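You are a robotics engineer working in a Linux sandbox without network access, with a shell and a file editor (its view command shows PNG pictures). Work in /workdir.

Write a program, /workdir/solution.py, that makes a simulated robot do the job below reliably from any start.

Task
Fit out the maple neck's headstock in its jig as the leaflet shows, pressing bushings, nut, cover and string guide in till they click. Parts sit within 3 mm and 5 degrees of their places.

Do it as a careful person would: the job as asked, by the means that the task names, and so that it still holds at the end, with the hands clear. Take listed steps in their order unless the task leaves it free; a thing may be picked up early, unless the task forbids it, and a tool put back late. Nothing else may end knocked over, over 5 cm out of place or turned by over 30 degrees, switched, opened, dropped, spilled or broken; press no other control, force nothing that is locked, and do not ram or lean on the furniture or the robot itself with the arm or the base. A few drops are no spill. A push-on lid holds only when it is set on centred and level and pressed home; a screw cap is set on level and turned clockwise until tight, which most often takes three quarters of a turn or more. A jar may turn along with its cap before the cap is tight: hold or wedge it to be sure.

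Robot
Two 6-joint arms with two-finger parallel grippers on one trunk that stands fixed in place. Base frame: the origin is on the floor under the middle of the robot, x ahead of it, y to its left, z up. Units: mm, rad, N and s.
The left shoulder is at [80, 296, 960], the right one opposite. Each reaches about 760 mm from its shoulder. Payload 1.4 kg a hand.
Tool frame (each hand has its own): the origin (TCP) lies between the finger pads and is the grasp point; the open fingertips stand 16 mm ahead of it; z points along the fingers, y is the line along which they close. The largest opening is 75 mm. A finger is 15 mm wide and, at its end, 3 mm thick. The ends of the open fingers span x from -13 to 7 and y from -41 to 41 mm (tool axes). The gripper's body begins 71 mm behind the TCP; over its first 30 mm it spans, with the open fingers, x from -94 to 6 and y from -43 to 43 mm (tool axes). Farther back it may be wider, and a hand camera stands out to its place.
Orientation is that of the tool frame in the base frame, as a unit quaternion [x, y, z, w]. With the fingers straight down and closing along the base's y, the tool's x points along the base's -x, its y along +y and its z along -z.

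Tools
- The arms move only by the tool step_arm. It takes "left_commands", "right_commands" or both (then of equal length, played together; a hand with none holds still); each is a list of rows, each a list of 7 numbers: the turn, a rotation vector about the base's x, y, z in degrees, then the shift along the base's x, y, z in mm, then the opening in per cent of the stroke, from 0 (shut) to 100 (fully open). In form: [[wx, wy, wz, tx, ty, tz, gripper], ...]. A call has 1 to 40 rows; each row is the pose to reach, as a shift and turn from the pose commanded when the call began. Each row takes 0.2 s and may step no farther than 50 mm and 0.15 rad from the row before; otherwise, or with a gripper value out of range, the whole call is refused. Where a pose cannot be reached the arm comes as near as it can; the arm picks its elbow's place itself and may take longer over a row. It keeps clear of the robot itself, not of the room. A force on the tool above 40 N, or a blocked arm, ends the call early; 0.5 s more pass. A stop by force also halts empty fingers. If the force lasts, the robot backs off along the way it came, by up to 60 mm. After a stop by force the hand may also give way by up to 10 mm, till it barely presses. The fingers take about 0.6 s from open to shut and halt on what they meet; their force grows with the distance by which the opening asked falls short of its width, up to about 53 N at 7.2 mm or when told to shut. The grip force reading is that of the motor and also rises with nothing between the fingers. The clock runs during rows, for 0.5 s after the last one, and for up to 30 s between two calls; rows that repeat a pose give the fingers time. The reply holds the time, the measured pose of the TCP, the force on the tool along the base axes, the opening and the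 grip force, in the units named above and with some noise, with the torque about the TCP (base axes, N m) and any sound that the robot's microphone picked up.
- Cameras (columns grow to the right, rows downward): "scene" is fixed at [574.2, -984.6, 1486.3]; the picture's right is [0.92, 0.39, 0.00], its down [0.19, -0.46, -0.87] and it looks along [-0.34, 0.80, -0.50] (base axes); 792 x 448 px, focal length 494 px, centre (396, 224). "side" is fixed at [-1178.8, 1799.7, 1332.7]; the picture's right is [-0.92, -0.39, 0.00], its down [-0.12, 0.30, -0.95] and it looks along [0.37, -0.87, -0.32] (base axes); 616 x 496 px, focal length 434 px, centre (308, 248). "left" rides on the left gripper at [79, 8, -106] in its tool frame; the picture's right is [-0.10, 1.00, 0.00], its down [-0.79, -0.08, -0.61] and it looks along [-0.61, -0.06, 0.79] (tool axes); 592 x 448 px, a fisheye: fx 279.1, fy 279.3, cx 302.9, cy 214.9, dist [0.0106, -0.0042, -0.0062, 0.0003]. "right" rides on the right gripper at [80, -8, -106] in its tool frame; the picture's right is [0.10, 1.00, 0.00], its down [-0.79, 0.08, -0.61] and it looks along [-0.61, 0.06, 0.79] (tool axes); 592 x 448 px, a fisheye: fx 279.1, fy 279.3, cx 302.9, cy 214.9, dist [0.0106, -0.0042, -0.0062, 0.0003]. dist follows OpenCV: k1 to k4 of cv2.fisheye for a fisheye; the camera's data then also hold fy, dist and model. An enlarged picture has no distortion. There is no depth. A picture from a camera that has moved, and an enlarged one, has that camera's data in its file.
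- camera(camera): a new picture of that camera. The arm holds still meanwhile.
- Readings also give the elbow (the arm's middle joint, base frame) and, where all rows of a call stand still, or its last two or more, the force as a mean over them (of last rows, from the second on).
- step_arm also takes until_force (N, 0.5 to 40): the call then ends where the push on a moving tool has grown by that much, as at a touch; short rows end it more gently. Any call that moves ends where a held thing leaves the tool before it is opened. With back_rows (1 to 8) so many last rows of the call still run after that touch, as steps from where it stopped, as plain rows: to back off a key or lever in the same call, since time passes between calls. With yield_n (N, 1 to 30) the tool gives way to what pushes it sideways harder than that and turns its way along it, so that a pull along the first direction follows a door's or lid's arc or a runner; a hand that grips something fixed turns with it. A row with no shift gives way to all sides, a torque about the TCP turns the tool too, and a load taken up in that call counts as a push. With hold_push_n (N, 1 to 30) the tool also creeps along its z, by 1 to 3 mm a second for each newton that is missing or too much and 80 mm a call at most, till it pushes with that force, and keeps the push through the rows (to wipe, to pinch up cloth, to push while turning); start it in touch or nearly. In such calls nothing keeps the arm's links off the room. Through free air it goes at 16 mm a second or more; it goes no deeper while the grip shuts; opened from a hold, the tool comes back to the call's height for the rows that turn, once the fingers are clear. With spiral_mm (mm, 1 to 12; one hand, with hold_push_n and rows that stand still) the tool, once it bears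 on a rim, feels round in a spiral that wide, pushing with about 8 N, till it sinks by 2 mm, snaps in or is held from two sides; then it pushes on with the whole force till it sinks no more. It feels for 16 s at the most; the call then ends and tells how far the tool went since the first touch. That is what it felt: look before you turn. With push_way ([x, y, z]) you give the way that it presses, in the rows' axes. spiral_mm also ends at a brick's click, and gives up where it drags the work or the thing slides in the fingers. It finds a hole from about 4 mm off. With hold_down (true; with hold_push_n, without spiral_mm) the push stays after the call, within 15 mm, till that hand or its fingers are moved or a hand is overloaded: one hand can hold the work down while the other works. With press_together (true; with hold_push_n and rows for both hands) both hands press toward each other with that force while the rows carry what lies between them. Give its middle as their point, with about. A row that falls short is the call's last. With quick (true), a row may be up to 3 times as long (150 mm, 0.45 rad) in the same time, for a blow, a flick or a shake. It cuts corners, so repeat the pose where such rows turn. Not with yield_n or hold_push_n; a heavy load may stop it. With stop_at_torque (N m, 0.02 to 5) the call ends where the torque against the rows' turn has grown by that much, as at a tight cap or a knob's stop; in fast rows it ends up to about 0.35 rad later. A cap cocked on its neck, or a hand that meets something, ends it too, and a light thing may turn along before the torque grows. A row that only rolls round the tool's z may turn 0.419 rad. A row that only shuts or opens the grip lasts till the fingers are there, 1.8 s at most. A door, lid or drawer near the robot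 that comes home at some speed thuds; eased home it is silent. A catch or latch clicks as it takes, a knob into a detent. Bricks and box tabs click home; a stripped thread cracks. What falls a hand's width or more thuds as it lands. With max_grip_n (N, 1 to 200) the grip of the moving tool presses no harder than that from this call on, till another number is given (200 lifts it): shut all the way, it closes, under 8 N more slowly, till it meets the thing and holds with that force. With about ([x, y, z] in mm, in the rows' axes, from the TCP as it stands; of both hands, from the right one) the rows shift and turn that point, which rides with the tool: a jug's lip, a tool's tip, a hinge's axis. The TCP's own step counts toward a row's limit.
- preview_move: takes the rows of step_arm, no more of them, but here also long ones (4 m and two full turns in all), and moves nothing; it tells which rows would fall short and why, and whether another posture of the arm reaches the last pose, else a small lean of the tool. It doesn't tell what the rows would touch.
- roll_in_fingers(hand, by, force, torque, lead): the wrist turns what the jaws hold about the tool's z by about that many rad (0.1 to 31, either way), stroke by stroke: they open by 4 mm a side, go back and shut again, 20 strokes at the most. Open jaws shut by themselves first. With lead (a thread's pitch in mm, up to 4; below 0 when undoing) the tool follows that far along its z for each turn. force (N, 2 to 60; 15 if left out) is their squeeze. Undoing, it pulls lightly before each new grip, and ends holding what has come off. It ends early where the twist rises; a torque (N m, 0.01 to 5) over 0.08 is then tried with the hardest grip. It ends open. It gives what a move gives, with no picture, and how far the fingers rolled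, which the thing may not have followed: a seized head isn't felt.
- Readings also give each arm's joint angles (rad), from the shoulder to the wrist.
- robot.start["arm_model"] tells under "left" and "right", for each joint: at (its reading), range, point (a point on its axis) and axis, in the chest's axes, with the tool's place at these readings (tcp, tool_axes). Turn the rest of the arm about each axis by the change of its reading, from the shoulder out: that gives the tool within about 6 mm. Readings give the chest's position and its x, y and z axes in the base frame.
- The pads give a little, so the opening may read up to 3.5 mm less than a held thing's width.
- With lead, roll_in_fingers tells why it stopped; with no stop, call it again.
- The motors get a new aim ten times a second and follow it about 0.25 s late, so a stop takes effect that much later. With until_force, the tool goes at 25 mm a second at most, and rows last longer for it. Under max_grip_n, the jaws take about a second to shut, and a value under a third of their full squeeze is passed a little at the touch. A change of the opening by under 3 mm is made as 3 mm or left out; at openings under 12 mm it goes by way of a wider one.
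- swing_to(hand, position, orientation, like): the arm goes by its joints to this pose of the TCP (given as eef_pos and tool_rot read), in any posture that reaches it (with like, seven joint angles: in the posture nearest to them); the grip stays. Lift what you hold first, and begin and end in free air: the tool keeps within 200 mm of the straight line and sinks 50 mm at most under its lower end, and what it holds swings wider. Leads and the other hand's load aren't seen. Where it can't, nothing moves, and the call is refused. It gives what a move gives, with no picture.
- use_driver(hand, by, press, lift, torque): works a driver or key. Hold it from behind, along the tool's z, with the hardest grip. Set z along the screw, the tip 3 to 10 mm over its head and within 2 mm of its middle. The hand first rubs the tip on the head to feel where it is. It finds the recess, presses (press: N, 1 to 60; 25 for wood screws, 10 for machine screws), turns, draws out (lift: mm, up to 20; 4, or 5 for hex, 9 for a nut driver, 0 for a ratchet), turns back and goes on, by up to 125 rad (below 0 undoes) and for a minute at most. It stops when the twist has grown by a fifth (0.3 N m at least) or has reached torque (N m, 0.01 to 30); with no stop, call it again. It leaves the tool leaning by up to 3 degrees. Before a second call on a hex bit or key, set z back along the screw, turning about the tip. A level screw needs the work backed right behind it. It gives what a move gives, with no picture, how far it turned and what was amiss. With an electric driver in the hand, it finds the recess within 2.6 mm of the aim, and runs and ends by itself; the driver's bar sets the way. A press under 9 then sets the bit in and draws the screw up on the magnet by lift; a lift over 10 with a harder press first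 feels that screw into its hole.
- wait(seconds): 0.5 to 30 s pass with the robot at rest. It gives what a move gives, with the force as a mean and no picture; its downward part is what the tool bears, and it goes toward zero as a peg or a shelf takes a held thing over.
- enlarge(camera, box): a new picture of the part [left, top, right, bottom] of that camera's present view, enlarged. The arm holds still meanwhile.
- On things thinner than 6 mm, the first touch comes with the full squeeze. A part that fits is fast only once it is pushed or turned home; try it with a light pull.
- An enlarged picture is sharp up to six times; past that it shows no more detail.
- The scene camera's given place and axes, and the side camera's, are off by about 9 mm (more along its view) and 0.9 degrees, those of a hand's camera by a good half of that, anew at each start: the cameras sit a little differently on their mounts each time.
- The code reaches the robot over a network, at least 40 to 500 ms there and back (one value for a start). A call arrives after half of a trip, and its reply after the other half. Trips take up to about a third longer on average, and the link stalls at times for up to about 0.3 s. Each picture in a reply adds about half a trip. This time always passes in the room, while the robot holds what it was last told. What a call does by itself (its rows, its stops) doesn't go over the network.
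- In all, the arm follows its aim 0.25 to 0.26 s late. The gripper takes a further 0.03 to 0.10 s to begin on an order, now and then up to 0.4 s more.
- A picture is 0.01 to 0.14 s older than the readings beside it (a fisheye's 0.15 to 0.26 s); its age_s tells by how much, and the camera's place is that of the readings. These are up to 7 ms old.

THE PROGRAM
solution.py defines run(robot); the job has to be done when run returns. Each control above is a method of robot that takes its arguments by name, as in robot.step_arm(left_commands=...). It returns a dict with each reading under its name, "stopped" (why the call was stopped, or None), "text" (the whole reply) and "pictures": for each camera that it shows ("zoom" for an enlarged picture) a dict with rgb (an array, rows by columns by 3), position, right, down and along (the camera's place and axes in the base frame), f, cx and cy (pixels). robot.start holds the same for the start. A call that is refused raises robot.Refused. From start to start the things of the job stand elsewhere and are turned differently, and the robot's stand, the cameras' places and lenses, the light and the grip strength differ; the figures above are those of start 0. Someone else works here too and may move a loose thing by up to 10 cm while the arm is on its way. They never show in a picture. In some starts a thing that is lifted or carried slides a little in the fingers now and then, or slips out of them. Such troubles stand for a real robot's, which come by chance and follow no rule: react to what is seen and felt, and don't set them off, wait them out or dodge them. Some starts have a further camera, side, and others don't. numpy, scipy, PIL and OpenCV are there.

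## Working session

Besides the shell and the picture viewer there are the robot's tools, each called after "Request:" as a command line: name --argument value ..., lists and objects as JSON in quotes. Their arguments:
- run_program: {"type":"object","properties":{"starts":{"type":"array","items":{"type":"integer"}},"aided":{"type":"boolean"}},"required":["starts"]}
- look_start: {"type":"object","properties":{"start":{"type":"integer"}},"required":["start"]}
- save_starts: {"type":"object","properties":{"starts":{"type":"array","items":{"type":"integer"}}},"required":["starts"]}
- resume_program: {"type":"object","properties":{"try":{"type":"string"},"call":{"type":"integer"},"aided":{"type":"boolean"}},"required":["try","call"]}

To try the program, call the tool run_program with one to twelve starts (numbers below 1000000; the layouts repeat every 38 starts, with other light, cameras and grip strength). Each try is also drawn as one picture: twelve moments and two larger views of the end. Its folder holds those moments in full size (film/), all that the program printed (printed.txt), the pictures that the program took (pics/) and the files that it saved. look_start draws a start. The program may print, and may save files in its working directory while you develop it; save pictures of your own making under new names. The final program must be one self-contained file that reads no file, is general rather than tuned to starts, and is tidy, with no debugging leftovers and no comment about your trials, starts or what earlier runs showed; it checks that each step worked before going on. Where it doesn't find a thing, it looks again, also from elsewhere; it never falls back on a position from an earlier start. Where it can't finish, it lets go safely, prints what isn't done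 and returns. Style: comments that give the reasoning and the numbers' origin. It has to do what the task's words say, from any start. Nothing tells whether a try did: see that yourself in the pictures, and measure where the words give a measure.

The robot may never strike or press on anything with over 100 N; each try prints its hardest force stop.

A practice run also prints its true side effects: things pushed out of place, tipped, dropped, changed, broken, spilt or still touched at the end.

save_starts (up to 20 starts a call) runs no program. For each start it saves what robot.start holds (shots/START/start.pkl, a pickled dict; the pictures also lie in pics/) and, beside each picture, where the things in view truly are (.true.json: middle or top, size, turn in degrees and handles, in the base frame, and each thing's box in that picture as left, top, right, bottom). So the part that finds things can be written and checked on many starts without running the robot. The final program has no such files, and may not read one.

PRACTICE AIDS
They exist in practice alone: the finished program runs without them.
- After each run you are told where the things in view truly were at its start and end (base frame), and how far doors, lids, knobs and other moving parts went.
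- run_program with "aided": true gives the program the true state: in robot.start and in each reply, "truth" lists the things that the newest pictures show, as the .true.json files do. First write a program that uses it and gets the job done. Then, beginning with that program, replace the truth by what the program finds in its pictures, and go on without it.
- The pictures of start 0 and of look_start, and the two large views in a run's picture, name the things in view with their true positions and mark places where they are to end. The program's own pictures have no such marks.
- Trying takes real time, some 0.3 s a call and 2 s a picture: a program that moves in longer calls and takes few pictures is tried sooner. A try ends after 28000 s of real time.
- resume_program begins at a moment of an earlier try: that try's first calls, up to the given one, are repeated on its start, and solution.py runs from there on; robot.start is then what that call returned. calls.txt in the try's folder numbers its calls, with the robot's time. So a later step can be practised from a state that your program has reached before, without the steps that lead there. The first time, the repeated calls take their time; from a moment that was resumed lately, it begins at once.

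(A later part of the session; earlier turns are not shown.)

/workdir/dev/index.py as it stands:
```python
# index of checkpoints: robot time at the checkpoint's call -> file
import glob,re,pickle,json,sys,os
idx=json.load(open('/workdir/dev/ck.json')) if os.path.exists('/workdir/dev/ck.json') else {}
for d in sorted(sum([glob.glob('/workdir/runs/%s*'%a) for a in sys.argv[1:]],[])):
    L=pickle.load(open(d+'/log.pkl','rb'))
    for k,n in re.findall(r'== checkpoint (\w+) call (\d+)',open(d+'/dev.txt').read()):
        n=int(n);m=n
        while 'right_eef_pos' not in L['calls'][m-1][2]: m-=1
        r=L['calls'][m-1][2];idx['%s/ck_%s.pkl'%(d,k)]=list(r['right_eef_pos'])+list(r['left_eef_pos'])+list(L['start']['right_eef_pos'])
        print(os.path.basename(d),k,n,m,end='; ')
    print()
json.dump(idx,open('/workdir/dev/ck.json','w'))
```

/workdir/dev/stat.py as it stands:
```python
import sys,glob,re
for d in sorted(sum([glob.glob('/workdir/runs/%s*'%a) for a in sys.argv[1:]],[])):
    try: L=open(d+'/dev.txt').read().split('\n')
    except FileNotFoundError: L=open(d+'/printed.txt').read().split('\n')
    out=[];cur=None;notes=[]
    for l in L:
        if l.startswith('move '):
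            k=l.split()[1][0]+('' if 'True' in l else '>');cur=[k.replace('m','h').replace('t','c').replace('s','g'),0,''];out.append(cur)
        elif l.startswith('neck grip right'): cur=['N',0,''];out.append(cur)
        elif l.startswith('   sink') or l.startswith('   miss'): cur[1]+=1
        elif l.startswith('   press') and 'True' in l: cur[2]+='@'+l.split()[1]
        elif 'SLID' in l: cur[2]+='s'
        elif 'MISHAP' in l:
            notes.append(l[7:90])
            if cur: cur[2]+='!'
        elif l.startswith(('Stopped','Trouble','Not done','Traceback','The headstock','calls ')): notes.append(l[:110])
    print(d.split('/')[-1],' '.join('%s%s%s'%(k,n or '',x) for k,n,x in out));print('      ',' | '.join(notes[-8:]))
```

Request:
run_program --starts '[1,4,5,7,8,10,11,17,38,41,50,57]' --aided true

```text
start 1: the program ran to its end; ended at 1496 s after 715 calls; force stops 0; side effects: none; picture: runs/047_start1/film.png
truly, at the start (base frame, mm): fretted maple neck middle [375.0, -33.0, 753.0], turned -88.0 degrees; gold machine head middle [459.0, -73.0, 760.0], turned 143.0 degrees; gold machine head middle [493.0, -153.0, 760.0], turned -99.0 degrees; gold machine head middle [466.0, -207.0, 760.0], turned -97.0 degrees; gold machine head middle [499.0, -258.0, 760.0], turned -122.0 degrees; gold machine head middle [639.0, -431.0, 760.0], turned 34.0 degrees; gold machine head middle [481.0, -359.0, 760.0], turned -99.0 degrees; gold bushing middle [465.0, 310.0, 757.0], turned -96.0 degrees; gold bushing middle [464.0, 259.0, 757.0], turned -92.0 degrees; gold bushing middle [483.0, 220.0, 757.0], turned 16.0 degrees; gold bushing middle [475.0, 189.0, 757.0], turned -90.0 degrees; gold bushing middle [463.0, 145.0, 757.0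], turned -84.0 degrees; gold bushing middle [475.0, 115.0, 757.0], turned -90.0 degrees; truss rod cover middle [475.0, 65.0, 753.0], turned -90.0 degrees; silver string guide middle [475.0, 23.0, 753.0], turned -90.0 degrees
truly, at the end (base frame, mm): fretted maple neck middle [575.0, -47.0, 784.0], turned -90.0 degrees; gold machine head middle [541.0, -264.0, 777.0], turned 90.0 degrees; gold machine head middle [609.0, -340.0, 777.0], turned -90.0 degrees; gold machine head middle [609.0, -302.0, 777.0], turned -90.0 degrees; gold machine head middle [541.0, -302.0, 777.0], turned 90.0 degrees; gold machine head middle [541.0, -340.0, 777.0], turned 90.0 degrees; gold machine head middle [609.0, -264.0, 777.0], turned -90.0 degrees; gold bushing middle [553.0, -302.0, 783.0], turned 179.0 degrees; gold bushing middle [553.0, -340.0, 783.0], turned 120.0 degrees; gold bushing middle [554.0, -264.0, 783.0], turned -90.0 degrees; gold bushing middle [595.0, -340.0, 783.0], turned 149.0 degrees; gold bushing middle [596.0, -264.0, 783.0], turned -145.0 degrees; gold bushing middle [595.0, -302.0, 783.0], turned -151.0 degrees; truss rod cover middle [575.0, -226.0, 783.0], turned -90.0 degrees; silver string guide middle [574.0, -283.0, 786.0], turned -137.0 degrees; white string nut middle [575.0, -187.0, 797.0], turned -90.0 degrees
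The headstock is fitted out.
calls 715 pics 142 real 883 s cpu 79 s

start 4: the program ran to its end; ended at 1175 s after 688 calls; force stops 0; side effects: none; picture: runs/047_start4/film.png
truly, at the start (base frame, mm): fretted maple neck middle [380.0, 52.0, 753.0], turned -90.0 degrees; gold machine head middle [493.0, 11.0, 760.0], turned 142.0 degrees; gold machine head middle [469.0, -43.0, 760.0], turned -100.0 degrees; gold machine head middle [463.0, -97.0, 760.0], turned -88.0 degrees; gold machine head middle [312.0, -87.0, 760.0], turned 175.0 degrees; gold machine head middle [419.0, -328.0, 760.0], turned 145.0 degrees; gold machine head middle [474.0, -198.0, 760.0], turned 96.0 degrees; gold bushing middle [483.0, 404.0, 757.0], turned -85.0 degrees; gold bushing middle [476.0, 371.0, 757.0], turned -101.0 degrees; gold bushing middle [483.0, 320.0, 757.0], turned -92.0 degrees; gold bushing middle [475.0, 289.0, 757.0], turned -90.0 degrees; gold bushing middle [487.0, 255.0, 757.0], turned -93.0 degrees; gold bushing middle [475.0, 215.0, 757.0], turned -90.0 degrees; truss rod cover middle [475.0, 165.0, 753.0], turned -90.0 degrees; silver string guide middle [475.0, 123.0, 753.0], turned -90.0 degrees; white string nut middle [475.0, 87.0, 757.0], turned -90.0 degrees
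truly, at the end (base frame, mm): fretted maple neck middle [575.0, 52.0, 784.0], turned -90.0 degrees; gold machine head middle [541.0, -241.0, 777.0], turned 90.0 degrees; gold machine head middle [609.0, -203.0, 777.0], turned -90.0 degrees; gold machine head middle [609.0, -165.0, 777.0], turned -90.0 degrees; gold machine head middle [541.0, -203.0, 777.0], turned 90.0 degrees; gold machine head middle [609.0, -241.0, 777.0], turned -90.0 degrees; gold machine head middle [541.0, -165.0, 777.0], turned 90.0 degrees; gold bushing middle [596.0, -165.0, 783.0], turned 154.0 degrees; gold bushing middle [360.0, 10.0, 746.0], turned 159.0 degrees; gold bushing middle [554.0, -203.0, 783.0], turned -152.0 degrees; gold bushing middle [596.0, -241.0, 783.0], turned -165.0 degrees; gold bushing middle [596.0, -203.0, 783.0], turned 162.0 degrees; gold bushing middle [554.0, -165.0, 783.0], turned -165.0 degrees; truss rod cover middle [475.0, 165.0, 753.0], turned -90.0 degrees; silver string guide middle [475.0, 123.0, 753.0], turned -90.0 degrees; white string nut middle [475.0, 87.0, 757.0], turned -90.0 degrees
Trouble with the bushings: a move was stopped: stopped in row 28 (left hand): the held thing left the tool; the commanded pose is now the measured one.
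Trouble with the bushings: no bushing is to be found.
Trouble with the bushings: no bushing is to be found.
Trouble with the bushings: no bushing is to be found.
Not done: the bushings, the nut, the truss rod cover, the string guide
calls 688 pics 228 real 782 s cpu 96 s

start 5: the program ran to its end; ended at 2748 s after 1317 calls; force stops 0; side effects: none; picture: runs/047_start5/film.png
truly, at the start (base frame, mm): fretted maple neck middle [307.0, 2.0, 753.0], turned -90.0 degrees; gold machine head middle [445.0, -334.0, 760.0], turned -18.0 degrees; gold machine head middle [453.0, -18.0, 760.0], turned 96.0 degrees; gold machine head middle [395.0, -259.0, 760.0], turned -86.0 degrees; gold machine head middle [392.0, -187.0, 760.0], turned 165.0 degrees; gold machine head middle [401.0, -122.0, 760.0], turned -62.0 degrees; gold machine head middle [469.0, -120.0, 760.0], turned -167.0 degrees; gold bushing middle [430.0, 362.0, 757.0], turned -78.0 degrees; gold bushing middle [430.0, 326.0, 757.0], turned -86.0 degrees; gold bushing middle [418.0, 292.0, 757.0], turned -94.0 degrees; gold bushing middle [418.0, 246.0, 757.0], turned -94.0 degrees; gold bushing middle [419.0, 209.0, 757.0], turned -96.0 degrees; gold bushing middle [415.0, 155.0, 757.0], turned -96.0 degrees; truss rod cover middle [425.0, 115.0, 753.0], turned -90.0 degrees; silver string guide middle [425.0, 73.0, 753.0], turned -90.0 degrees; white string nut middle [425.0, 37.0, 757.0], turned -90.0 degrees
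truly, at the end (base frame, mm): fretted maple neck middle [307.0, 2.0, 753.0], turned -90.0 degrees; gold machine head middle [559.0, -290.0, 777.0], turned -90.0 degrees; gold machine head middle [418.0, -185.0, 760.0], turned -91.0 degrees; gold machine head middle [559.0, -253.0, 777.0], turned -90.0 degrees; gold machine head middle [491.0, -214.0, 777.0], turned 90.0 degrees; gold machine head middle [559.0, -215.0, 777.0], turned -89.0 degrees; gold machine head middle [421.0, -259.0, 760.0], turned -91.0 degrees; gold bushing middle [430.0, 362.0, 757.0], turned -78.0 degrees; gold bushing middle [430.0, 326.0, 757.0], turned -86.0 degrees; gold bushing middle [418.0, 292.0, 757.0], turned -94.0 degrees; gold bushing middle [418.0, 246.0, 757.0], turned -94.0 degrees; gold bushing middle [419.0, 209.0, 757.0], turned -96.0 degrees; gold bushing middle [415.0, 155.0, 757.0], turned -96.0 degrees; truss rod cover middle [425.0, 115.0, 753.0], turned -90.0 degrees; silver string guide middle [425.0, 73.0, 753.0], turned -90.0 degrees; white string nut middle [425.0, 37.0, 757.0], turned -90.0 degrees
Trouble with the machine heads: a move was stopped: out of reach.
Trouble with the machine heads: the right hand is kept from its place.
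Trouble with the machine heads: the right hand is kept from its place.
Trouble with the machine heads: the right hand is kept from its place.
Not done: the machine heads, the neck, the bushings, the nut, the truss rod cover, the string guide
calls 1317 pics 165 real 1386 s cpu 85 s

start 7: the program ran to its end; ended at 1334 s after 714 calls; force stops 0; side effects: none; picture: runs/047_start7/film.png
truly, at the start (base frame, mm): fretted maple neck middle [356.0, -10.0, 753.0], turned -90.0 degrees; gold machine head middle [440.0, -75.0, 760.0], turned 11.0 degrees; gold machine head middle [441.0, 4.0, 760.0], turned 75.0 degrees; gold machine head middle [433.0, -139.0, 760.0], turned -82.0 degrees; gold machine head middle [464.0, -190.0, 760.0], turned 115.0 degrees; gold machine head middle [460.0, -272.0, 760.0], turned 10.0 degrees; gold machine head middle [528.0, -369.0, 760.0], turned -35.0 degrees; gold bushing middle [465.0, 355.0, 757.0], turned -84.0 degrees; gold bushing middle [469.0, 321.0, 757.0], turned -104.0 degrees; gold bushing middle [466.0, 274.0, 757.0], turned -90.0 degrees; gold bushing middle [475.0, 239.0, 757.0], turned -90.0 degrees; gold bushing middle [487.0, 208.0, 757.0], turned -89.0 degrees; gold bushing middle [481.0, 157.0, 757.0], turned -86.0 degrees; truss rod cover middle [475.0, 115.0, 753.0], turned -90.0 degrees; silver string guide middle [475.0, 73.0, 753.0], turned -90.0 degrees; white string nut middle [475.0, 37.0, 757.0], turned -90.0 degrees
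truly, at the end (base frame, mm): fretted maple neck middle [574.0, 3.0, 784.0], turned -90.0 degrees; gold machine head middle [609.0, -290.0, 777.0], turned -90.0 degrees; gold machine head middle [541.0, -252.0, 777.0], turned 90.0 degrees; gold machine head middle [609.0, -214.0, 777.0], turned -90.0 degrees; gold machine head middle [541.0, -214.0, 777.0], turned 90.0 degrees; gold machine head middle [541.0, -290.0, 777.0], turned 90.0 degrees; gold machine head middle [609.0, -252.0, 777.0], turned -90.0 degrees; gold bushing middle [553.0, -252.0, 783.0], turned -128.0 degrees; gold bushing middle [554.0, -290.0, 783.0], turned 180.0 degrees; gold bushing middle [596.0, -290.0, 783.0], turned 150.0 degrees; gold bushing middle [595.0, -214.0, 783.0], turned -166.0 degrees; gold bushing middle [595.0, -252.0, 783.0], turned 166.0 degrees; gold bushing middle [553.0, -214.0, 783.0], turned -100.0 degrees; truss rod cover middle [574.0, -176.0, 783.0], turned -89.0 degrees; silver string guide middle [574.0, -233.0, 786.0], turned -133.0 degrees; white string nut middle [574.0, -137.0, 797.0], turned -90.0 degrees
The headstock is fitted out.
calls 714 pics 139 real 838 s cpu 88 s

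start 8: the program ran to its end; ended at 1120 s after 714 calls; force stops 0; side effects: none; picture: runs/047_start8/film.png
truly, at the start (base frame, mm): fretted maple neck middle [273.0, -46.0, 753.0], turned -90.0 degrees; gold machine head middle [366.0, -180.0, 760.0], turned -64.0 degrees; gold machine head middle [350.0, -118.0, 760.0], turned -170.0 degrees; gold machine head middle [296.0, -419.0, 760.0], turned 89.0 degrees; gold machine head middle [363.0, -255.0, 760.0], turned -81.0 degrees; gold machine head middle [373.0, -324.0, 760.0], turned -87.0 degrees; gold machine head middle [515.0, -427.0, 760.0], turned 115.0 degrees; gold bushing middle [385.0, 303.0, 757.0], turned -98.0 degrees; gold bushing middle [364.0, 261.0, 757.0], turned -93.0 degrees; gold bushing middle [375.0, 226.0, 757.0], turned -90.0 degrees; gold bushing middle [363.0, 193.0, 757.0], turned -85.0 degrees; gold bushing middle [383.0, 149.0, 757.0], turned -78.0 degrees; gold bushing middle [375.0, 115.0, 757.0], turned -90.0 degrees; truss rod cover middle [375.0, 65.0, 753.0], turned -90.0 degrees; silver string guide middle [375.0, 23.0, 753.0], turned -90.0 degrees; white string nut middle [375.0, -13.0, 757.0], turned -90.0 degrees
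truly, at the end (base frame, mm): fretted maple neck middle [475.0, -48.0, 784.0], turned -90.0 degrees; gold machine head middle [509.0, -303.0, 777.0], turned -90.0 degrees; gold machine head middle [441.0, -341.0, 777.0], turned 90.0 degrees; gold machine head middle [441.0, -265.0, 777.0], turned 90.0 degrees; gold machine head middle [509.0, -265.0, 777.0], turned -90.0 degrees; gold machine head middle [509.0, -341.0, 777.0], turned -90.0 degrees; gold machine head middle [441.0, -303.0, 777.0], turned 90.0 degrees; gold bushing middle [454.0, -265.0, 783.0], turned 113.0 degrees; gold bushing middle [454.0, -303.0, 783.0], turned 118.0 degrees; gold bushing middle [496.0, -341.0, 783.0], turned -150.0 degrees; gold bushing middle [480.0, -307.0, 790.0], turned -114.0 degrees; gold bushing middle [496.0, -303.0, 783.0], turned -62.0 degrees; gold bushing middle [496.0, -265.0, 783.0], turned -105.0 degrees; truss rod cover middle [375.0, 65.0, 753.0], turned -90.0 degrees; silver string guide middle [375.0, 23.0, 753.0], turned -90.0 degrees; white string nut middle [375.0, -13.0, 757.0], turned -90.0 degrees
Trouble with the bushings: no bushing is to be found.
Trouble with the bushings: no bushing is to be found.
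Trouble with the bushings: no bushing is to be found.
Trouble with the bushings: no bushing is to be found.
Not done: the bushings, the nut, the truss rod cover, the string guide
calls 714 pics 230 real 779 s cpu 71 s

start 10: the program ran to its end; ended at 1290 s after 700 calls; force stops 0; side effects: none; picture: runs/047_start10/film.png
truly, at the start (base frame, mm): fretted maple neck middle [378.0, -29.0, 753.0], turned -91.0 degrees; gold machine head middle [512.0, 14.0, 760.0], turned -173.0 degrees; gold machine head middle [463.0, 9.0, 760.0], turned 148.0 degrees; gold machine head middle [480.0, -121.0, 760.0], turned -121.0 degrees; gold machine head middle [479.0, -189.0, 760.0], turned 140.0 degrees; gold machine head middle [465.0, -55.0, 760.0], turned 98.0 degrees; gold machine head middle [601.0, -330.0, 760.0], turned -103.0 degrees; gold bushing middle [475.0, 414.0, 757.0], turned -94.0 degrees; gold bushing middle [488.0, 381.0, 757.0], turned -86.0 degrees; gold bushing middle [472.0, 339.0, 757.0], turned -87.0 degrees; gold bushing middle [483.0, 301.0, 757.0], turned -82.0 degrees; gold bushing middle [469.0, 257.0, 757.0], turned -84.0 degrees; gold bushing middle [486.0, 220.0, 757.0], turned -89.0 degrees; truss rod cover middle [475.0, 165.0, 753.0], turned -90.0 degrees; silver string guide middle [475.0, 123.0, 753.0], turned -90.0 degrees; white string nut middle [475.0, 87.0, 757.0], turned -90.0 degrees
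truly, at the end (base frame, mm): fretted maple neck middle [575.0, 53.0, 784.0], turned -90.0 degrees; gold machine head middle [541.0, -241.0, 777.0], turned 90.0 degrees; gold machine head middle [541.0, -203.0, 777.0], turned 90.0 degrees; gold machine head middle [609.0, -203.0, 777.0], turned -90.0 degrees; gold machine head middle [609.0, -241.0, 777.0], turned -90.0 degrees; gold machine head middle [541.0, -165.0, 777.0], turned 90.0 degrees; gold machine head middle [609.0, -165.0, 777.0], turned -90.0 degrees; gold bushing middle [554.0, -202.0, 783.0], turned 58.0 degrees; gold bushing middle [596.0, -164.0, 783.0], turned 166.0 degrees; gold bushing middle [554.0, -240.0, 783.0], turned -162.0 degrees; truss rod cover middle [365.0, -33.0, 746.0], turned -90.0 degrees; silver string guide middle [475.0, 123.0, 753.0], turned -90.0 degrees; white string nut middle [575.0, -88.0, 797.0], turned -90.0 degrees; black lead middle [390.0, -445.0, 743.0]; black plug middle [370.0, -539.0, 746.0], turned 127.0 degrees; black plug middle [410.0, -539.0, 746.0], turned 138.0 degrees
Trouble with the truss rod cover: the truss rod cover lies where the hands cannot take it.
Trouble with the truss rod cover: the truss rod cover lies where the hands cannot take it.
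Trouble with the truss rod cover: the truss rod cover lies where the hands cannot take it.
Trouble with the truss rod cover: the truss rod cover lies where the hands cannot take it.
Not done: the truss rod cover, the string guide
calls 700 pics 153 real 816 s cpu 97 s

start 11: the program ran to its end; ended at 1323 s after 643 calls; force stops 0; side effects: none; picture: runs/047_start11/film.png
truly, at the start (base frame, mm): fretted maple neck middle [317.0, -125.0, 753.0], turned -92.0 degrees; gold machine head middle [441.0, -124.0, 760.0], turned -30.0 degrees; gold machine head middle [395.0, -211.0, 760.0], turned -9.0 degrees; gold machine head middle [449.0, -223.0, 760.0], turned -113.0 degrees; gold machine head middle [430.0, -288.0, 760.0], turned -102.0 degrees; gold machine head middle [421.0, -505.0, 760.0], turned -119.0 degrees; gold machine head middle [409.0, -346.0, 760.0], turned -157.0 degrees; gold bushing middle [434.0, 245.0, 757.0], turned -94.0 degrees; gold bushing middle [425.0, 213.0, 757.0], turned -90.0 degrees; gold bushing middle [425.0, 176.0, 757.0], turned -90.0 degrees; gold bushing middle [425.0, 139.0, 757.0], turned -90.0 degrees; gold bushing middle [419.0, 107.0, 757.0], turned -98.0 degrees; gold bushing middle [432.0, 68.0, 757.0], turned -88.0 degrees; truss rod cover middle [425.0, 15.0, 753.0], turned -90.0 degrees; silver string guide middle [425.0, -27.0, 753.0], turned -90.0 degrees; white string nut middle [425.0, -66.0, 757.0], turned -92.0 degrees
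truly, at the end (base frame, mm): fretted maple neck middle [524.0, -97.0, 784.0], turned -90.0 degrees; gold machine head middle [559.0, -391.0, 777.0], turned -90.0 degrees; gold machine head middle [491.0, -315.0, 777.0], turned 90.0 degrees; gold machine head middle [491.0, -391.0, 777.0], turned 90.0 degrees; gold machine head middle [559.0, -353.0, 777.0], turned -90.0 degrees; gold machine head middle [559.0, -315.0, 777.0], turned -90.0 degrees; gold machine head middle [491.0, -353.0, 777.0], turned 90.0 degrees; gold bushing middle [503.0, -352.0, 783.0], turned -154.0 degrees; gold bushing middle [503.0, -390.0, 783.0], turned -165.0 degrees; gold bushing middle [503.0, -314.0, 783.0], turned -111.0 degrees; gold bushing middle [545.0, -352.0, 783.0], turned -134.0 degrees; gold bushing middle [545.0, -390.0, 783.0], turned -84.0 degrees; gold bushing middle [545.0, -314.0, 783.0], turned -72.0 degrees; truss rod cover middle [524.0, -276.0, 783.0], turned -89.0 degrees; silver string guide middle [524.0, -333.0, 786.0], turned -120.0 degrees; white string nut middle [524.0, -237.0, 797.0], turned -90.0 degrees
The headstock is fitted out.
calls 643 pics 133 real 807 s cpu 65 s

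start 17: the program ran to its end; ended at 1621 s after 756 calls; force stops 0; side effects: none; picture: runs/047_start17/film.png
truly, at the start (base frame, mm): fretted maple neck middle [433.0, -63.0, 753.0], turned -90.0 degrees; gold machine head middle [532.0, -236.0, 760.0], turned -67.0 degrees; gold machine head middle [528.0, -143.0, 760.0], turned 123.0 degrees; gold machine head middle [370.0, -122.0, 760.0], turned -177.0 degrees; gold machine head middle [448.0, -451.0, 760.0], turned -64.0 degrees; gold machine head middle [664.0, -429.0, 760.0], turned -55.0 degrees; gold machine head middle [551.0, -362.0, 760.0], turned 125.0 degrees; gold bushing middle [518.0, 301.0, 757.0], turned -88.0 degrees; gold bushing middle [523.0, 270.0, 757.0], turned -88.0 degrees; gold bushing middle [513.0, 239.0, 757.0], turned -82.0 degrees; gold bushing middle [537.0, 201.0, 757.0], turned -92.0 degrees; gold bushing middle [525.0, 152.0, 757.0], turned -90.0 degrees; gold bushing middle [512.0, 108.0, 757.0], turned -93.0 degrees; truss rod cover middle [525.0, 65.0, 753.0], turned -90.0 degrees; silver string guide middle [525.0, 23.0, 753.0], turned -90.0 degrees; white string nut middle [525.0, -13.0, 757.0], turned -90.0 degrees
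truly, at the end (base frame, mm): fretted maple neck middle [625.0, -48.0, 784.0], turned -90.0 degrees; gold machine head middle [659.0, -265.0, 777.0], turned -90.0 degrees; gold machine head middle [591.0, -265.0, 777.0], turned 90.0 degrees; gold machine head middle [591.0, -341.0, 777.0], turned 90.0 degrees; gold machine head middle [659.0, -303.0, 777.0], turned -90.0 degrees; gold machine head middle [659.0, -341.0, 777.0], turned -90.0 degrees; gold machine head middle [591.0, -303.0, 777.0], turned 90.0 degrees; gold bushing middle [603.0, -341.0, 783.0], turned -178.0 degrees; gold bushing middle [603.0, -303.0, 783.0], turned -89.0 degrees; gold bushing middle [645.0, -341.0, 783.0], turned -157.0 degrees; gold bushing middle [603.0, -265.0, 783.0], turned 164.0 degrees; gold bushing middle [645.0, -303.0, 783.0], turned -166.0 degrees; gold bushing middle [645.0, -265.0, 783.0], turned -122.0 degrees; truss rod cover middle [624.0, -227.0, 783.0], turned -90.0 degrees; silver string guide middle [624.0, -284.0, 786.0], turned -120.0 degrees; white string nut middle [625.0, -188.0, 797.0], turned -90.0 degrees
The headstock is fitted out.
calls 756 pics 140 real 923 s cpu 80 s

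start 38: the program ran to its end; ended at 1471 s after 831 calls; force stops 0; side effects: none; picture: runs/047_start38/film.png
truly, at the start (base frame, mm): fretted maple neck middle [406.0, 137.0, 753.0], turned -90.0 degrees; gold machine head middle [500.0, 94.0, 760.0], turned -75.0 degrees; gold machine head middle [508.0, 4.0, 760.0], turned -113.0 degrees; gold machine head middle [575.0, -28.0, 760.0], turned 179.0 degrees; gold machine head middle [534.0, -140.0, 760.0], turned -105.0 degrees; gold machine head middle [704.0, -242.0, 760.0], turned -175.0 degrees; gold machine head middle [530.0, -186.0, 760.0], turned 97.0 degrees; gold bushing middle [537.0, 444.0, 757.0], turned -85.0 degrees; gold bushing middle [525.0, 413.0, 757.0], turned -90.0 degrees; gold bushing middle [525.0, 376.0, 757.0], turned -90.0 degrees; gold bushing middle [535.0, 343.0, 757.0], turned -84.0 degrees; gold bushing middle [523.0, 311.0, 757.0], turned -77.0 degrees; gold bushing middle [514.0, 262.0, 757.0], turned -92.0 degrees; truss rod cover middle [525.0, 215.0, 753.0], turned -90.0 degrees; silver string guide middle [525.0, 173.0, 753.0], turned -90.0 degrees; black lead middle [440.0, -395.0, 743.0]
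truly, at the end (base frame, mm): fretted maple neck middle [624.0, 102.0, 784.0], turned -90.0 degrees; gold machine head middle [659.0, -153.0, 777.0], turned -90.0 degrees; gold machine head middle [659.0, -191.0, 777.0], turned -90.0 degrees; gold machine head middle [591.0, -153.0, 777.0], turned 90.0 degrees; gold machine head middle [659.0, -115.0, 777.0], turned -90.0 degrees; gold machine head middle [591.0, -191.0, 777.0], turned 90.0 degrees; gold machine head middle [591.0, -115.0, 777.0], turned 90.0 degrees; gold bushing middle [645.0, -191.0, 783.0], turned -164.0 degrees; gold bushing middle [603.0, -115.0, 783.0], turned 179.0 degrees; gold bushing middle [603.0, -153.0, 783.0], turned -166.0 degrees; gold bushing middle [645.0, -115.0, 783.0], turned 176.0 degrees; gold bushing middle [603.0, -191.0, 783.0], turned -78.0 degrees; gold bushing middle [645.0, -153.0, 783.0], turned 180.0 degrees; truss rod cover middle [624.0, -77.0, 783.0], turned -90.0 degrees; silver string guide middle [624.0, -134.0, 786.0], turned -120.0 degrees; white string nut middle [624.0, -38.0, 797.0], turned -90.0 degrees
The headstock is fitted out.
calls 831 pics 157 real 931 s cpu 97 s

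start 41: the program ran to its end; ended at 979 s after 534 calls; force stops 0; side effects: none; picture: runs/047_start41/film.png
truly, at the start (base frame, mm): fretted maple neck middle [415.0, 17.0, 753.0], turned -91.0 degrees; gold machine head middle [540.0, -34.0, 760.0], turned -6.0 degrees; gold machine head middle [502.0, -92.0, 760.0], turned -88.0 degrees; gold machine head middle [507.0, -155.0, 760.0], turned -99.0 degrees; gold machine head middle [531.0, -198.0, 760.0], turned -89.0 degrees; gold machine head middle [550.0, -254.0, 760.0], turned -53.0 degrees; gold machine head middle [515.0, -380.0, 760.0], turned 90.0 degrees; gold bushing middle [512.0, 363.0, 757.0], turned -92.0 degrees; gold bushing middle [523.0, 327.0, 757.0], turned -98.0 degrees; gold bushing middle [530.0, 295.0, 757.0], turned -95.0 degrees; gold bushing middle [525.0, 239.0, 757.0], turned -89.0 degrees; gold bushing middle [514.0, 202.0, 757.0], turned -95.0 degrees; gold bushing middle [533.0, 168.0, 757.0], turned -83.0 degrees; truss rod cover middle [525.0, 115.0, 753.0], turned -90.0 degrees; white string nut middle [525.0, 37.0, 757.0], turned -90.0 degrees; black lead middle [440.0, -495.0, 743.0]
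truly, at the end (base frame, mm): fretted maple neck middle [624.0, 2.0, 784.0], turned -90.0 degrees; gold machine head middle [591.0, -291.0, 777.0], turned 90.0 degrees; gold machine head middle [659.0, -253.0, 777.0], turned -90.0 degrees; gold machine head middle [659.0, -291.0, 777.0], turned -90.0 degrees; gold machine head middle [659.0, -215.0, 777.0], turned -90.0 degrees; gold machine head middle [591.0, -253.0, 777.0], turned 90.0 degrees; gold machine head middle [591.0, -215.0, 777.0], turned 90.0 degrees; gold bushing middle [646.0, -253.0, 783.0], turned -167.0 degrees; gold bushing middle [604.0, -253.0, 783.0], turned 113.0 degrees; gold bushing middle [604.0, -215.0, 783.0], turned -94.0 degrees; gold bushing middle [646.0, -291.0, 783.0], turned -180.0 degrees; gold bushing middle [646.0, -215.0, 783.0], turned 157.0 degrees; gold bushing middle [432.0, 140.0, 746.0], turned -113.0 degrees; truss rod cover middle [525.0, 115.0, 753.0], turned -90.0 degrees; silver string guide middle [525.0, 73.0, 753.0], turned -90.0 degrees; white string nut middle [525.0, 37.0, 757.0], turned -90.0 degrees
Trouble with the bushings: the bushing is not in the fingers.
Trouble with the bushings: no bushing is to be found.
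Trouble with the bushings: no bushing is to be found.
Trouble with the bushings: no bushing is to be found.
Not done: the bushings, the nut, the truss rod cover, the string guide
calls 534 pics 113 real 647 s cpu 70 s

start 50: the program ran to its end; ended at 1389 s after 707 calls; force stops 0; side effects: none; picture: runs/047_start50/film.png
truly, at the start (base frame, mm): fretted maple neck middle [329.0, -32.0, 753.0], turned -90.0 degrees; gold machine head middle [441.0, -13.0, 760.0], turned 35.0 degrees; gold machine head middle [457.0, -152.0, 760.0], turned 73.0 degrees; gold machine head middle [406.0, -230.0, 760.0], turned 166.0 degrees; gold machine head middle [434.0, -373.0, 760.0], turned 18.0 degrees; gold machine head middle [414.0, -91.0, 760.0], turned -73.0 degrees; gold machine head middle [441.0, -283.0, 760.0], turned -83.0 degrees; gold bushing middle [431.0, 360.0, 757.0], turned -143.0 degrees; gold bushing middle [423.0, 323.0, 757.0], turned -93.0 degrees; gold bushing middle [424.0, 286.0, 757.0], turned -84.0 degrees; gold bushing middle [425.0, 239.0, 757.0], turned -90.0 degrees; gold bushing middle [434.0, 196.0, 757.0], turned -92.0 degrees; gold bushing middle [426.0, 155.0, 757.0], turned -90.0 degrees; truss rod cover middle [425.0, 115.0, 753.0], turned -90.0 degrees; silver string guide middle [425.0, 73.0, 753.0], turned -90.0 degrees; white string nut middle [425.0, 37.0, 757.0], turned -90.0 degrees
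truly, at the end (base frame, mm): fretted maple neck middle [525.0, 3.0, 784.0], turned -90.0 degrees; gold machine head middle [559.0, -290.0, 777.0], turned -90.0 degrees; gold machine head middle [491.0, -214.0, 777.0], turned 90.0 degrees; gold machine head middle [491.0, -290.0, 777.0], turned 90.0 degrees; gold machine head middle [491.0, -252.0, 777.0], turned 90.0 degrees; gold machine head middle [559.0, -214.0, 777.0], turned -90.0 degrees; gold machine head middle [559.0, -252.0, 777.0], turned -90.0 degrees; gold bushing middle [503.0, -214.0, 783.0], turned 82.0 degrees; gold bushing middle [503.0, -252.0, 783.0], turned 101.0 degrees; gold bushing middle [503.0, -290.0, 783.0], turned -111.0 degrees; gold bushing middle [545.0, -290.0, 783.0], turned -165.0 degrees; gold bushing middle [545.0, -252.0, 783.0], turned -153.0 degrees; gold bushing middle [545.0, -214.0, 783.0], turned -135.0 degrees; truss rod cover middle [525.0, -176.0, 783.0], turned -90.0 degrees; silver string guide middle [524.0, -233.0, 786.0], turned -135.0 degrees; white string nut middle [525.0, -137.0, 797.0], turned -90.0 degrees
The headstock is fitted out.
calls 707 pics 138 real 854 s cpu 85 s

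start 57: the program ran to its end; ended at 1200 s after 641 calls; force stops 0; side effects: none; picture: runs/047_start57/film.png
truly, at the start (base frame, mm): fretted maple neck middle [307.0, -46.0, 753.0], turned -90.0 degrees; gold machine head middle [424.0, -55.0, 760.0], turned -57.0 degrees; gold machine head middle [433.0, -155.0, 760.0], turned 169.0 degrees; gold machine head middle [414.0, -331.0, 760.0], turned 149.0 degrees; gold machine head middle [307.0, -428.0, 760.0], turned 137.0 degrees; gold machine head middle [482.0, -449.0, 760.0], turned -75.0 degrees; gold machine head middle [406.0, -223.0, 760.0], turned 56.0 degrees; gold bushing middle [431.0, 306.0, 757.0], turned -85.0 degrees; gold bushing middle [435.0, 263.0, 757.0], turned -86.0 degrees; gold bushing middle [432.0, 229.0, 757.0], turned -90.0 degrees; gold bushing middle [412.0, 192.0, 757.0], turned -92.0 degrees; gold bushing middle [413.0, 155.0, 757.0], turned -93.0 degrees; gold bushing middle [433.0, 104.0, 757.0], turned -93.0 degrees; truss rod cover middle [425.0, 65.0, 753.0], turned -90.0 degrees; silver string guide middle [425.0, 23.0, 753.0], turned -90.0 degrees; white string nut middle [425.0, -13.0, 757.0], turned -90.0 degrees
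truly, at the end (base frame, mm): fretted maple neck middle [525.0, -47.0, 784.0], turned -90.0 degrees; gold machine head middle [559.0, -265.0, 777.0], turned -90.0 degrees; gold machine head middle [491.0, -303.0, 777.0], turned 90.0 degrees; gold machine head middle [491.0, -341.0, 777.0], turned 90.0 degrees; gold machine head middle [559.0, -341.0, 777.0], turned -90.0 degrees; gold machine head middle [559.0, -303.0, 777.0], turned -90.0 degrees; gold machine head middle [491.0, -265.0, 777.0], turned 90.0 degrees; gold bushing middle [504.0, -302.0, 783.0], turned 140.0 degrees; gold bushing middle [504.0, -264.0, 783.0], turned -143.0 degrees; gold bushing middle [504.0, -340.0, 783.0], turned 137.0 degrees; gold bushing middle [546.0, -340.0, 783.0], turned -137.0 degrees; gold bushing middle [546.0, -302.0, 783.0], turned -123.0 degrees; gold bushing middle [546.0, -264.0, 783.0], turned -166.0 degrees; truss rod cover middle [525.0, -226.0, 783.0], turned -89.0 degrees; silver string guide middle [525.0, -283.0, 786.0], turned -134.0 degrees; white string nut middle [525.0, -188.0, 797.0], turned -90.0 degrees
The headstock is fitted out.
calls 641 pics 133 real 783 s cpu 71 s
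```

```bash
cd /workdir; python3 dev/stat.py 047; python3 dev/index.py 047 >/dev/null; grep -n -B22 -A22 'MISHAP\|Trouble' runs/047_start4/dev.txt | cut -c1-190 | head -120
```

```text
047_start1 h1 h1 h1 h1 h1 h1 h1s N2 b1@19 b1@19 b> b1@19 b> b1@19 b> b1@19 b> b1@14 n2@14 c2@14 g2@14
       The headstock is fitted out. | calls 715 pics 142 real 883 s cpu 79 s
047_start10 h1 h1 h1 h1 h1 h1s N3 b> b1@19 b> b2@19 b> b1@19 b> b1@19 b> b1@19 b> b1@19 n2@19 c> c! c! c c c c
       Trouble with the truss rod cover: the truss rod cover lies where the hands cannot take it. | Traceback (most recent call last): | Trouble with the truss rod cover: the truss rod cover lies where the hands cannot take it. | Traceback (most recent call last): | Trouble with the truss rod cover: the truss rod cover lies where the hands cannot take it. | Traceback (most recent call last): | Not done: the truss rod cover, the string guide | calls 700 pics 153 real 816 s cpu 97 s
047_start11 h1 h1 h1 h1 h1 h1 N1 b1@19 b1@19 b1@25 b2ss@19 b> b1@19 b> b2@19 n n n2@14 c1@14 g1@14
       The headstock is fitted out. | calls 643 pics 133 real 807 s cpu 65 s
047_start17 h1 h1 h1 h1 h1s h1 N2 b1@19 b> b1@25 b> b1@19 b> b1@25 b> b! b2@25 b> b1@19 n2@19 c1@19 g1@14
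       the bushing is no longer where it was | The headstock is fitted out. | calls 756 pics 140 real 923 s cpu 80 s
047_start38 h1 h1 h1s h2ss h1 hs!s h! h1 N1 b> b1@25 b> b3@19 b> b3@25 b> b1@19 b> b1@19 b> b1@25 n1@14 c> c1@14 g1@14
       the right hand is kept from its place | the machine head is no longer where it was | The headstock is fitted out. | calls 831 pics 157 real 931 s cpu 97 s
047_start4 h1 h1 h1 h1 h1 h1 N2 b> b1@25 b> b! b2@19 b> b2@25 b> b1@19 b> b1@19 b>!
       Trouble with the bushings: no bushing is to be found. | Traceback (most recent call last): | Trouble with the bushings: no bushing is to be found. | Traceback (most recent call last): | Trouble with the bushings: no bushing is to be found. | Traceback (most recent call last): | Not done: the bushings, the nut, the truss rod cover, the string guide | calls 688 pics 228 real 782 s cpu 96 s
047_start41 h1 h1 h1 h1 h1 h1 N2 b> b2@19 b>! b> b1@19 b> b1@19 b> b1@19 b> b1@19
       Trouble with the bushings: no bushing is to be found. | Traceback (most recent call last): | Trouble with the bushings: no bushing is to be found. | Traceback (most recent call last): | Trouble with the bushings: no bushing is to be found. | Traceback (most recent call last): | Not done: the bushings, the nut, the truss rod cover, the string guide | calls 534 pics 113 real 647 s cpu 70 s
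047_start5 h1 h1 h1s h4! h! h! h! h! h! h! h! h! h! h! h! h! h! h! h! h! h! h! h! h! h! h! h! h! h! h! h! h! h! h! h! h! h! h! h! h!
       the right hand is kept from its place | the right hand is kept from its place | the right hand is kept from its place | the right hand is kept from its place | Trouble with the machine heads: the right hand is kept from its place. | Traceback (most recent call last): | Not done: the machine heads, the neck, the bushings, the nut, the truss rod cover, the string guide | calls 1317 pics 165 real 1386 s cpu 85 s
047_start50 h1 h1 h1 h1 h1 h1 N1 b2@19 b> b1@14 b> b1@19 b> b1@25 b> b1@25 b> b1@25 n2 c1@14 g4@14
       The headstock is fitted out. | calls 707 pics 138 real 854 s cpu 85 s
047_start57 h1 h1 h1 h1 h1 h1 N2 b2@25 b1@19 b2s@19 b> b1@19 b> b1@25 b> b1@19 n1@14 c1@14 g3@14
       The headstock is fitted out. | calls 641 pics 133 real 783 s cpu 71 s
047_start7 h1 h1 h1 h1 h1 h1 N3 b> b2@19 b> b1@19 b> b2@19 b> b1@19 b> b1@19 b> b1@19 n2@19 c1@14 g1@19
       The headstock is fitted out. | calls 714 pics 139 real 838 s cpu 88 s
047_start8 h1 h1 h1 h1 h1 h1 N2 b1@25 b1! b1@19 b1@25 b> b1@25 b> b1@19
       Trouble with the bushings: no bushing is to be found. | Traceback (most recent call last): | Trouble with the bushings: no bushing is to be found. | Traceback (most recent call last): | Trouble with the bushings: no bushing is to be found. | Traceback (most recent call last): | Not done: the bushings, the nut, the truss rod cover, the string guide | calls 714 pics 230 real 779 s cpu 71 s
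194-   touch  [ 3.12 -0.55 -2.33] [-0.35 11.57 -0.16]
195-   slide  [-1.91  0.42 -1.7 ] [ 0.17 12.18 -0.04]
196-   right  [ -0.82  -0.11 -13.12] [-0.27 -0.32  0.18]
197-   sink   [ -0.24  -0.07 -13.44] [-0.23 -0.23 -0.1 ]
198-   thread [-0.17  0.47  1.73  0.15 -0.16 -0.05]
199-   thread [ 0.05  0.11  1.77  0.25 -0.04  0.28]
200-   line [ 0.19 -0.25 -0.03 -0.31  0.01  0.02] 0.96 153
201-   land 7 [ 0.55 -0.48  0.59] [1.73 0.78 3.5 ]
202-   press 9 [-2.24  1.3  -2.91] False tilt 20
203-   press 14 [-2.68  1.38 -4.49] False tilt 20
204-   press 19 [-3.3   1.02 -6.36] False tilt 20
205-   #294 heard: snap
206-   press 25 [ -4.76   0.66 -10.38] True tilt 20
207-   line [ 0.62 -0.3   0.11 -0.28  0.09  0.08] 0.99 154
208-   seated bushing [-0.02 -0.18 -0.05 -0.95  1.17  0.  ] 1.00 49
209-move bushing [494.47 243.47 751.73   0.01  -0.    -1.27] cost 1.56 left [361.32   7.77 739.45   0.     0.   -60.  ] False tilt 5
210-   see bushing [494.05 243.89 751.73  -0.04   0.1   -1.29] 0.99 156
211-   land 1 [-0.35  0.14 -0.35] [0. 0. 0.]
212-   grip [0.34 0.22 0.32] 12.9
213-   held [ 0.35  0.17  0.02 -1.01  2.27  0.  ] 1.00 107
214-move bushing [361.13   5.21 739.45   0.     0.   -60.  ] cost 0.35 right [ 591.45 -217.64  778.21    0.09    0.24 -106.38] True tilt 20
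215-   see bushing [356.29  14.63 739.45  -0.     0.   -60.  ] 0.00 153
216:MISHAP the bushing is no longer where it was
217-scan left [356.94   3.91 740.  ] 31
218-   see bushing [330.02 -37.89 740.    -0.02  -0.02   0.  ] 0.91 176
219-move bushing [330.02 -37.89 740.    -0.02  -0.02   0.  ] cost 0.35 right [ 591.45 -217.64  778.21    0.17    0.14  -46.38] True tilt 20
220-   see bushing [329.78 -36.99 739.97  -0.01  -0.01   0.  ] 0.97 156
221-   land 2 [ 0.04 -0.16 -0.24] [0.56 0.68 2.38]
222-   grip [ 0.16 -0.14  0.2 ] 12.9
223-   held [-0.04 -0.01  0.06 -0.26  0.23  0.  ] 0.99 116
224-   base [-0.07 -0.12 -0.07 -0.23  0.16  0.14] 0.99 101
225-   post [-0.38 -0.22 -0.01] 0.79 117
226-   land 2 [-0.32 -0.32  0.57] [ 0.21 -0.73 -0.42]
227-   land   [-1.81  0.45  1.43] [ -0.24 -12.05  -0.08]
228-   touch  [-3.75 -0.76 -2.32] [ -0.58 -11.88   0.12]
229-   slide  [-2.22 -0.9  -2.63] [ -0.42 -11.94   0.21]
230-   right  [-2.05 -0.29 -1.38] [-0.15  0.38  0.27]
231-   sink   [-2.18 -0.2  -2.07] [-0.14  0.23  0.14]
232-   held [-0.66 -0.74 -0.06  0.42 -0.31  0.  ] 0.99 117
233-   base [ 0.79 -0.32 -0.05 -0.18  0.18  0.17] 0.99 90
234-   post [-0.33 -0.37 -0.  ] 0.81 117
235-   land 1 [-0.02 -0.19 -1.46] [0. 0. 0.]
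236-   land   [-1.03 -1.42  3.46] [10.5  -5.94  0.06]
237-   touch  [-2.14 -2.29 -1.73] [10.33 -5.89 -0.07]
238-   slide  [-0.23 -0.06 -5.8 ] [10.03 -6.2   0.03]
--
328-   post [ 0.19 -0.08  0.  ] 0.87 113
329-   land 2 [0.7  0.35 1.24] [ 0.06 -0.71 -0.36]
330-   land   [-1.83 -0.79  0.75] [ -0.3  -12.01  -0.14]
331-   touch  [-2.75  0.52 -2.4 ] [ -0.17 -12.25  -0.05]
332-   slide  [-1.23  0.1  -2.19] [ -0.11 -11.95   0.2 ]
333-   right  [  1.35  -0.13 -11.38] [-0.48 -0.17 -0.18]
334-   sink   [  0.39  -0.24 -15.01] [-0.41  0.1   0.05]
335-   thread [0.74 0.7  3.23 0.22 0.   0.  ]
336-   thread [ 0.49 -0.02  1.5   0.22  0.09 -0.09]
337-   line [ 0.48 -0.16 -0.31 -0.08  0.02  0.31] 0.89 75
338-   land 4 [-0.37  0.4   1.37] [1.88 1.25 3.03]
339-   press 9 [ 1.18 -0.46 -2.49] False tilt 10
340-   press 14 [ 1.11  0.23 -3.7 ] False tilt 10
341-   #532 heard: snap
342-   press 19 [ 0.77  0.38 -6.5 ] True tilt 10
343-   line [ 0.91 -0.46  0.17 -0.05  0.04  0.22] 1.00 70
344-   seated bushing [-0.24 -0.06 -0.02  0.12  1.47  0.  ] 1.00 54
345-move bushing [485.83 359.13 751.74  -0.03   0.09  -1.3 ] cost 1.53 left [ 361.32    7.77  739.45   -0.     -0.   -120.  ] False tilt 5
346-   see bushing [485.26 359.75 751.73  -0.1    0.04  -1.32] 0.99 155
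347-   land 2 [-1.18 -0.65 -0.26] [-0.65  0.1   0.65]
348-   grip [0.98 0.95 0.17] 12.9
349-   #545 stopped in row 28 (left hand): the held thing left the tool; the commanded pose is now the measured one
350:MISHAP a move was stopped: stopped in row 28 (left hand): the held thing left the tool; the commanded pose is now the measured one
351-scan left [359.63   9.11 740.  ] 29
352-   see bushing [360.93   0.46 740.    -0.03   0.     0.04] 0.48 171
353-   see bushing [ 554.32 -173.2   784.71    0.     -0.      0.01] 0.02 105
354-   see bushing [ 291.83 -142.08  740.47   -1.95    6.77    0.02] 0.10 173
355-   see bushing [295.26 -43.55 740.    -0.     0.    -0.01] 0.10 176
356-   see bushing [295.87 -15.36 740.     0.     0.    -0.03] 0.09 176
357-   see bushing [295.88 -14.14 740.     0.     0.    -0.01] 0.08 176
358-   see bushing [297.9   91.55 740.     0.    -0.     0.  ] 0.09 176
359-   see bushing [299.66 120.96 740.     0.    -0.    -0.  ] 0.12 176
360-scan right [474.45 -74.86 740.  ] 20
361-   see bushing [360.77   0.23 740.    -0.     0.     0.02] 0.40 176
362-   see bushing [ 588.27 -167.12  784.72   -0.      0.      0.02] 0.15 108
363-   see bushing [ 594.46 -140.28  749.83   -0.      0.02    0.03] 0.22 154
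364-   see bushing [566.43 -71.17 797.63   0.01   0.     0.05] 0.10 156
365-   see bushing [ 543.38 -257.6   740.65   -9.72    3.86    0.04] 0.30 173
366-   see bushing [ 547.44 -218.75  740.     -0.01   -0.      0.06] 0.28 150
367-   see bushing [574.08  21.66 797.63  -0.    -0.     0.  ] 0.11 158
368-scan left [479.05 125.09 740.  ] 23
369-   see bushing [573.65 353.26 799.17 -10.81   3.8   -0.06] 0.14 205
370-   see bushing [574.5  245.65 798.45  -0.    -0.01   0.01] 0.19 158
371-   see bushing [579.69 258.9  798.96   6.25   2.62   0.  ] 0.18 174
372-   see bushing [570.16 -96.25 798.04   3.73   5.06   0.  ] 0.15 201
--
442-   see bushing [612.17 349.86 798.45  -0.     0.    -0.01] 0.10 160
443-   see bushing [581.98 335.35 798.45  -0.02  -0.     0.04] 0.20 162
444-   see bushing [564.84  -3.6  798.39   7.62   7.92   0.01] 0.11 201
445-   see bushing [568.43  47.   797.63   0.01   0.    -0.03] 0.12 151
446-   see bushing [567.5  149.34 799.31  -1.9   12.47   0.  ] 0.11 197
447-scan right [ 579.82 -277.34  740.  ] 31
448-   see bushing [ 521.12 -492.8   740.     -0.     -0.01    0.08] 0.11 151
449-   see bushing [ 568.08 -530.39  741.2    13.21   -9.23    0.01] 0.45 197
450-   see bushing [ 560.73 -468.15  740.84   -1.47   12.68    0.2 ] 0.15 194
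451-   see bushing [ 559.97 -496.34  740.77   -3.34   12.11    0.13] 0.16 187
452-   see bushing [ 535.93 -247.89  740.64   -3.09    8.84    0.  ] 0.28 180
453-scan left [593.62 322.51 740.  ] 20
454-   see bushing [571.25 298.15 799.29  -7.93   8.9    0.05] 0.35 193
455-   see bushing [573.19 269.55 798.9   -7.62  -0.58  -0.03] 0.26 167
456-   see bushing [802.32 418.06 740.    -0.    -0.     0.01] 0.06 160
457-   see bushing [704.48 251.97 740.     0.     0.    -0.  ] 0.15 108
458-   see bushing [589.86 323.96 798.45   0.01  -0.    -0.  ] 0.19 151
459-   see bushing [579.16 476.07 740.     0.01   0.    -0.01] 0.19 151
460-   see bushing [482.18 398.52 740.    -0.    -0.    -0.  ] 0.08 176
461-   see bushing [568.41  65.94 798.23   6.57   4.79   0.01] 0.16 205
462-   see bushing [569.69 117.9  798.3    9.21   2.92   0.07] 0.15 203
463-   see bushing [670.81 552.62 740.     0.     0.    -0.  ] 0.12 159
464:Trouble with the bushings: a move was stopped: stopped in row 28 (left hand): the held thing left the tool; the commanded pose is now the measured one.
465-Traceback (most recent call last):
466-  File "solution.py", line 1931, in run
467-    steps[0][1]()
468-    ~~~~~~~~~~~^^
469-  File "solution.py", line 1920, in <lambda>
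```

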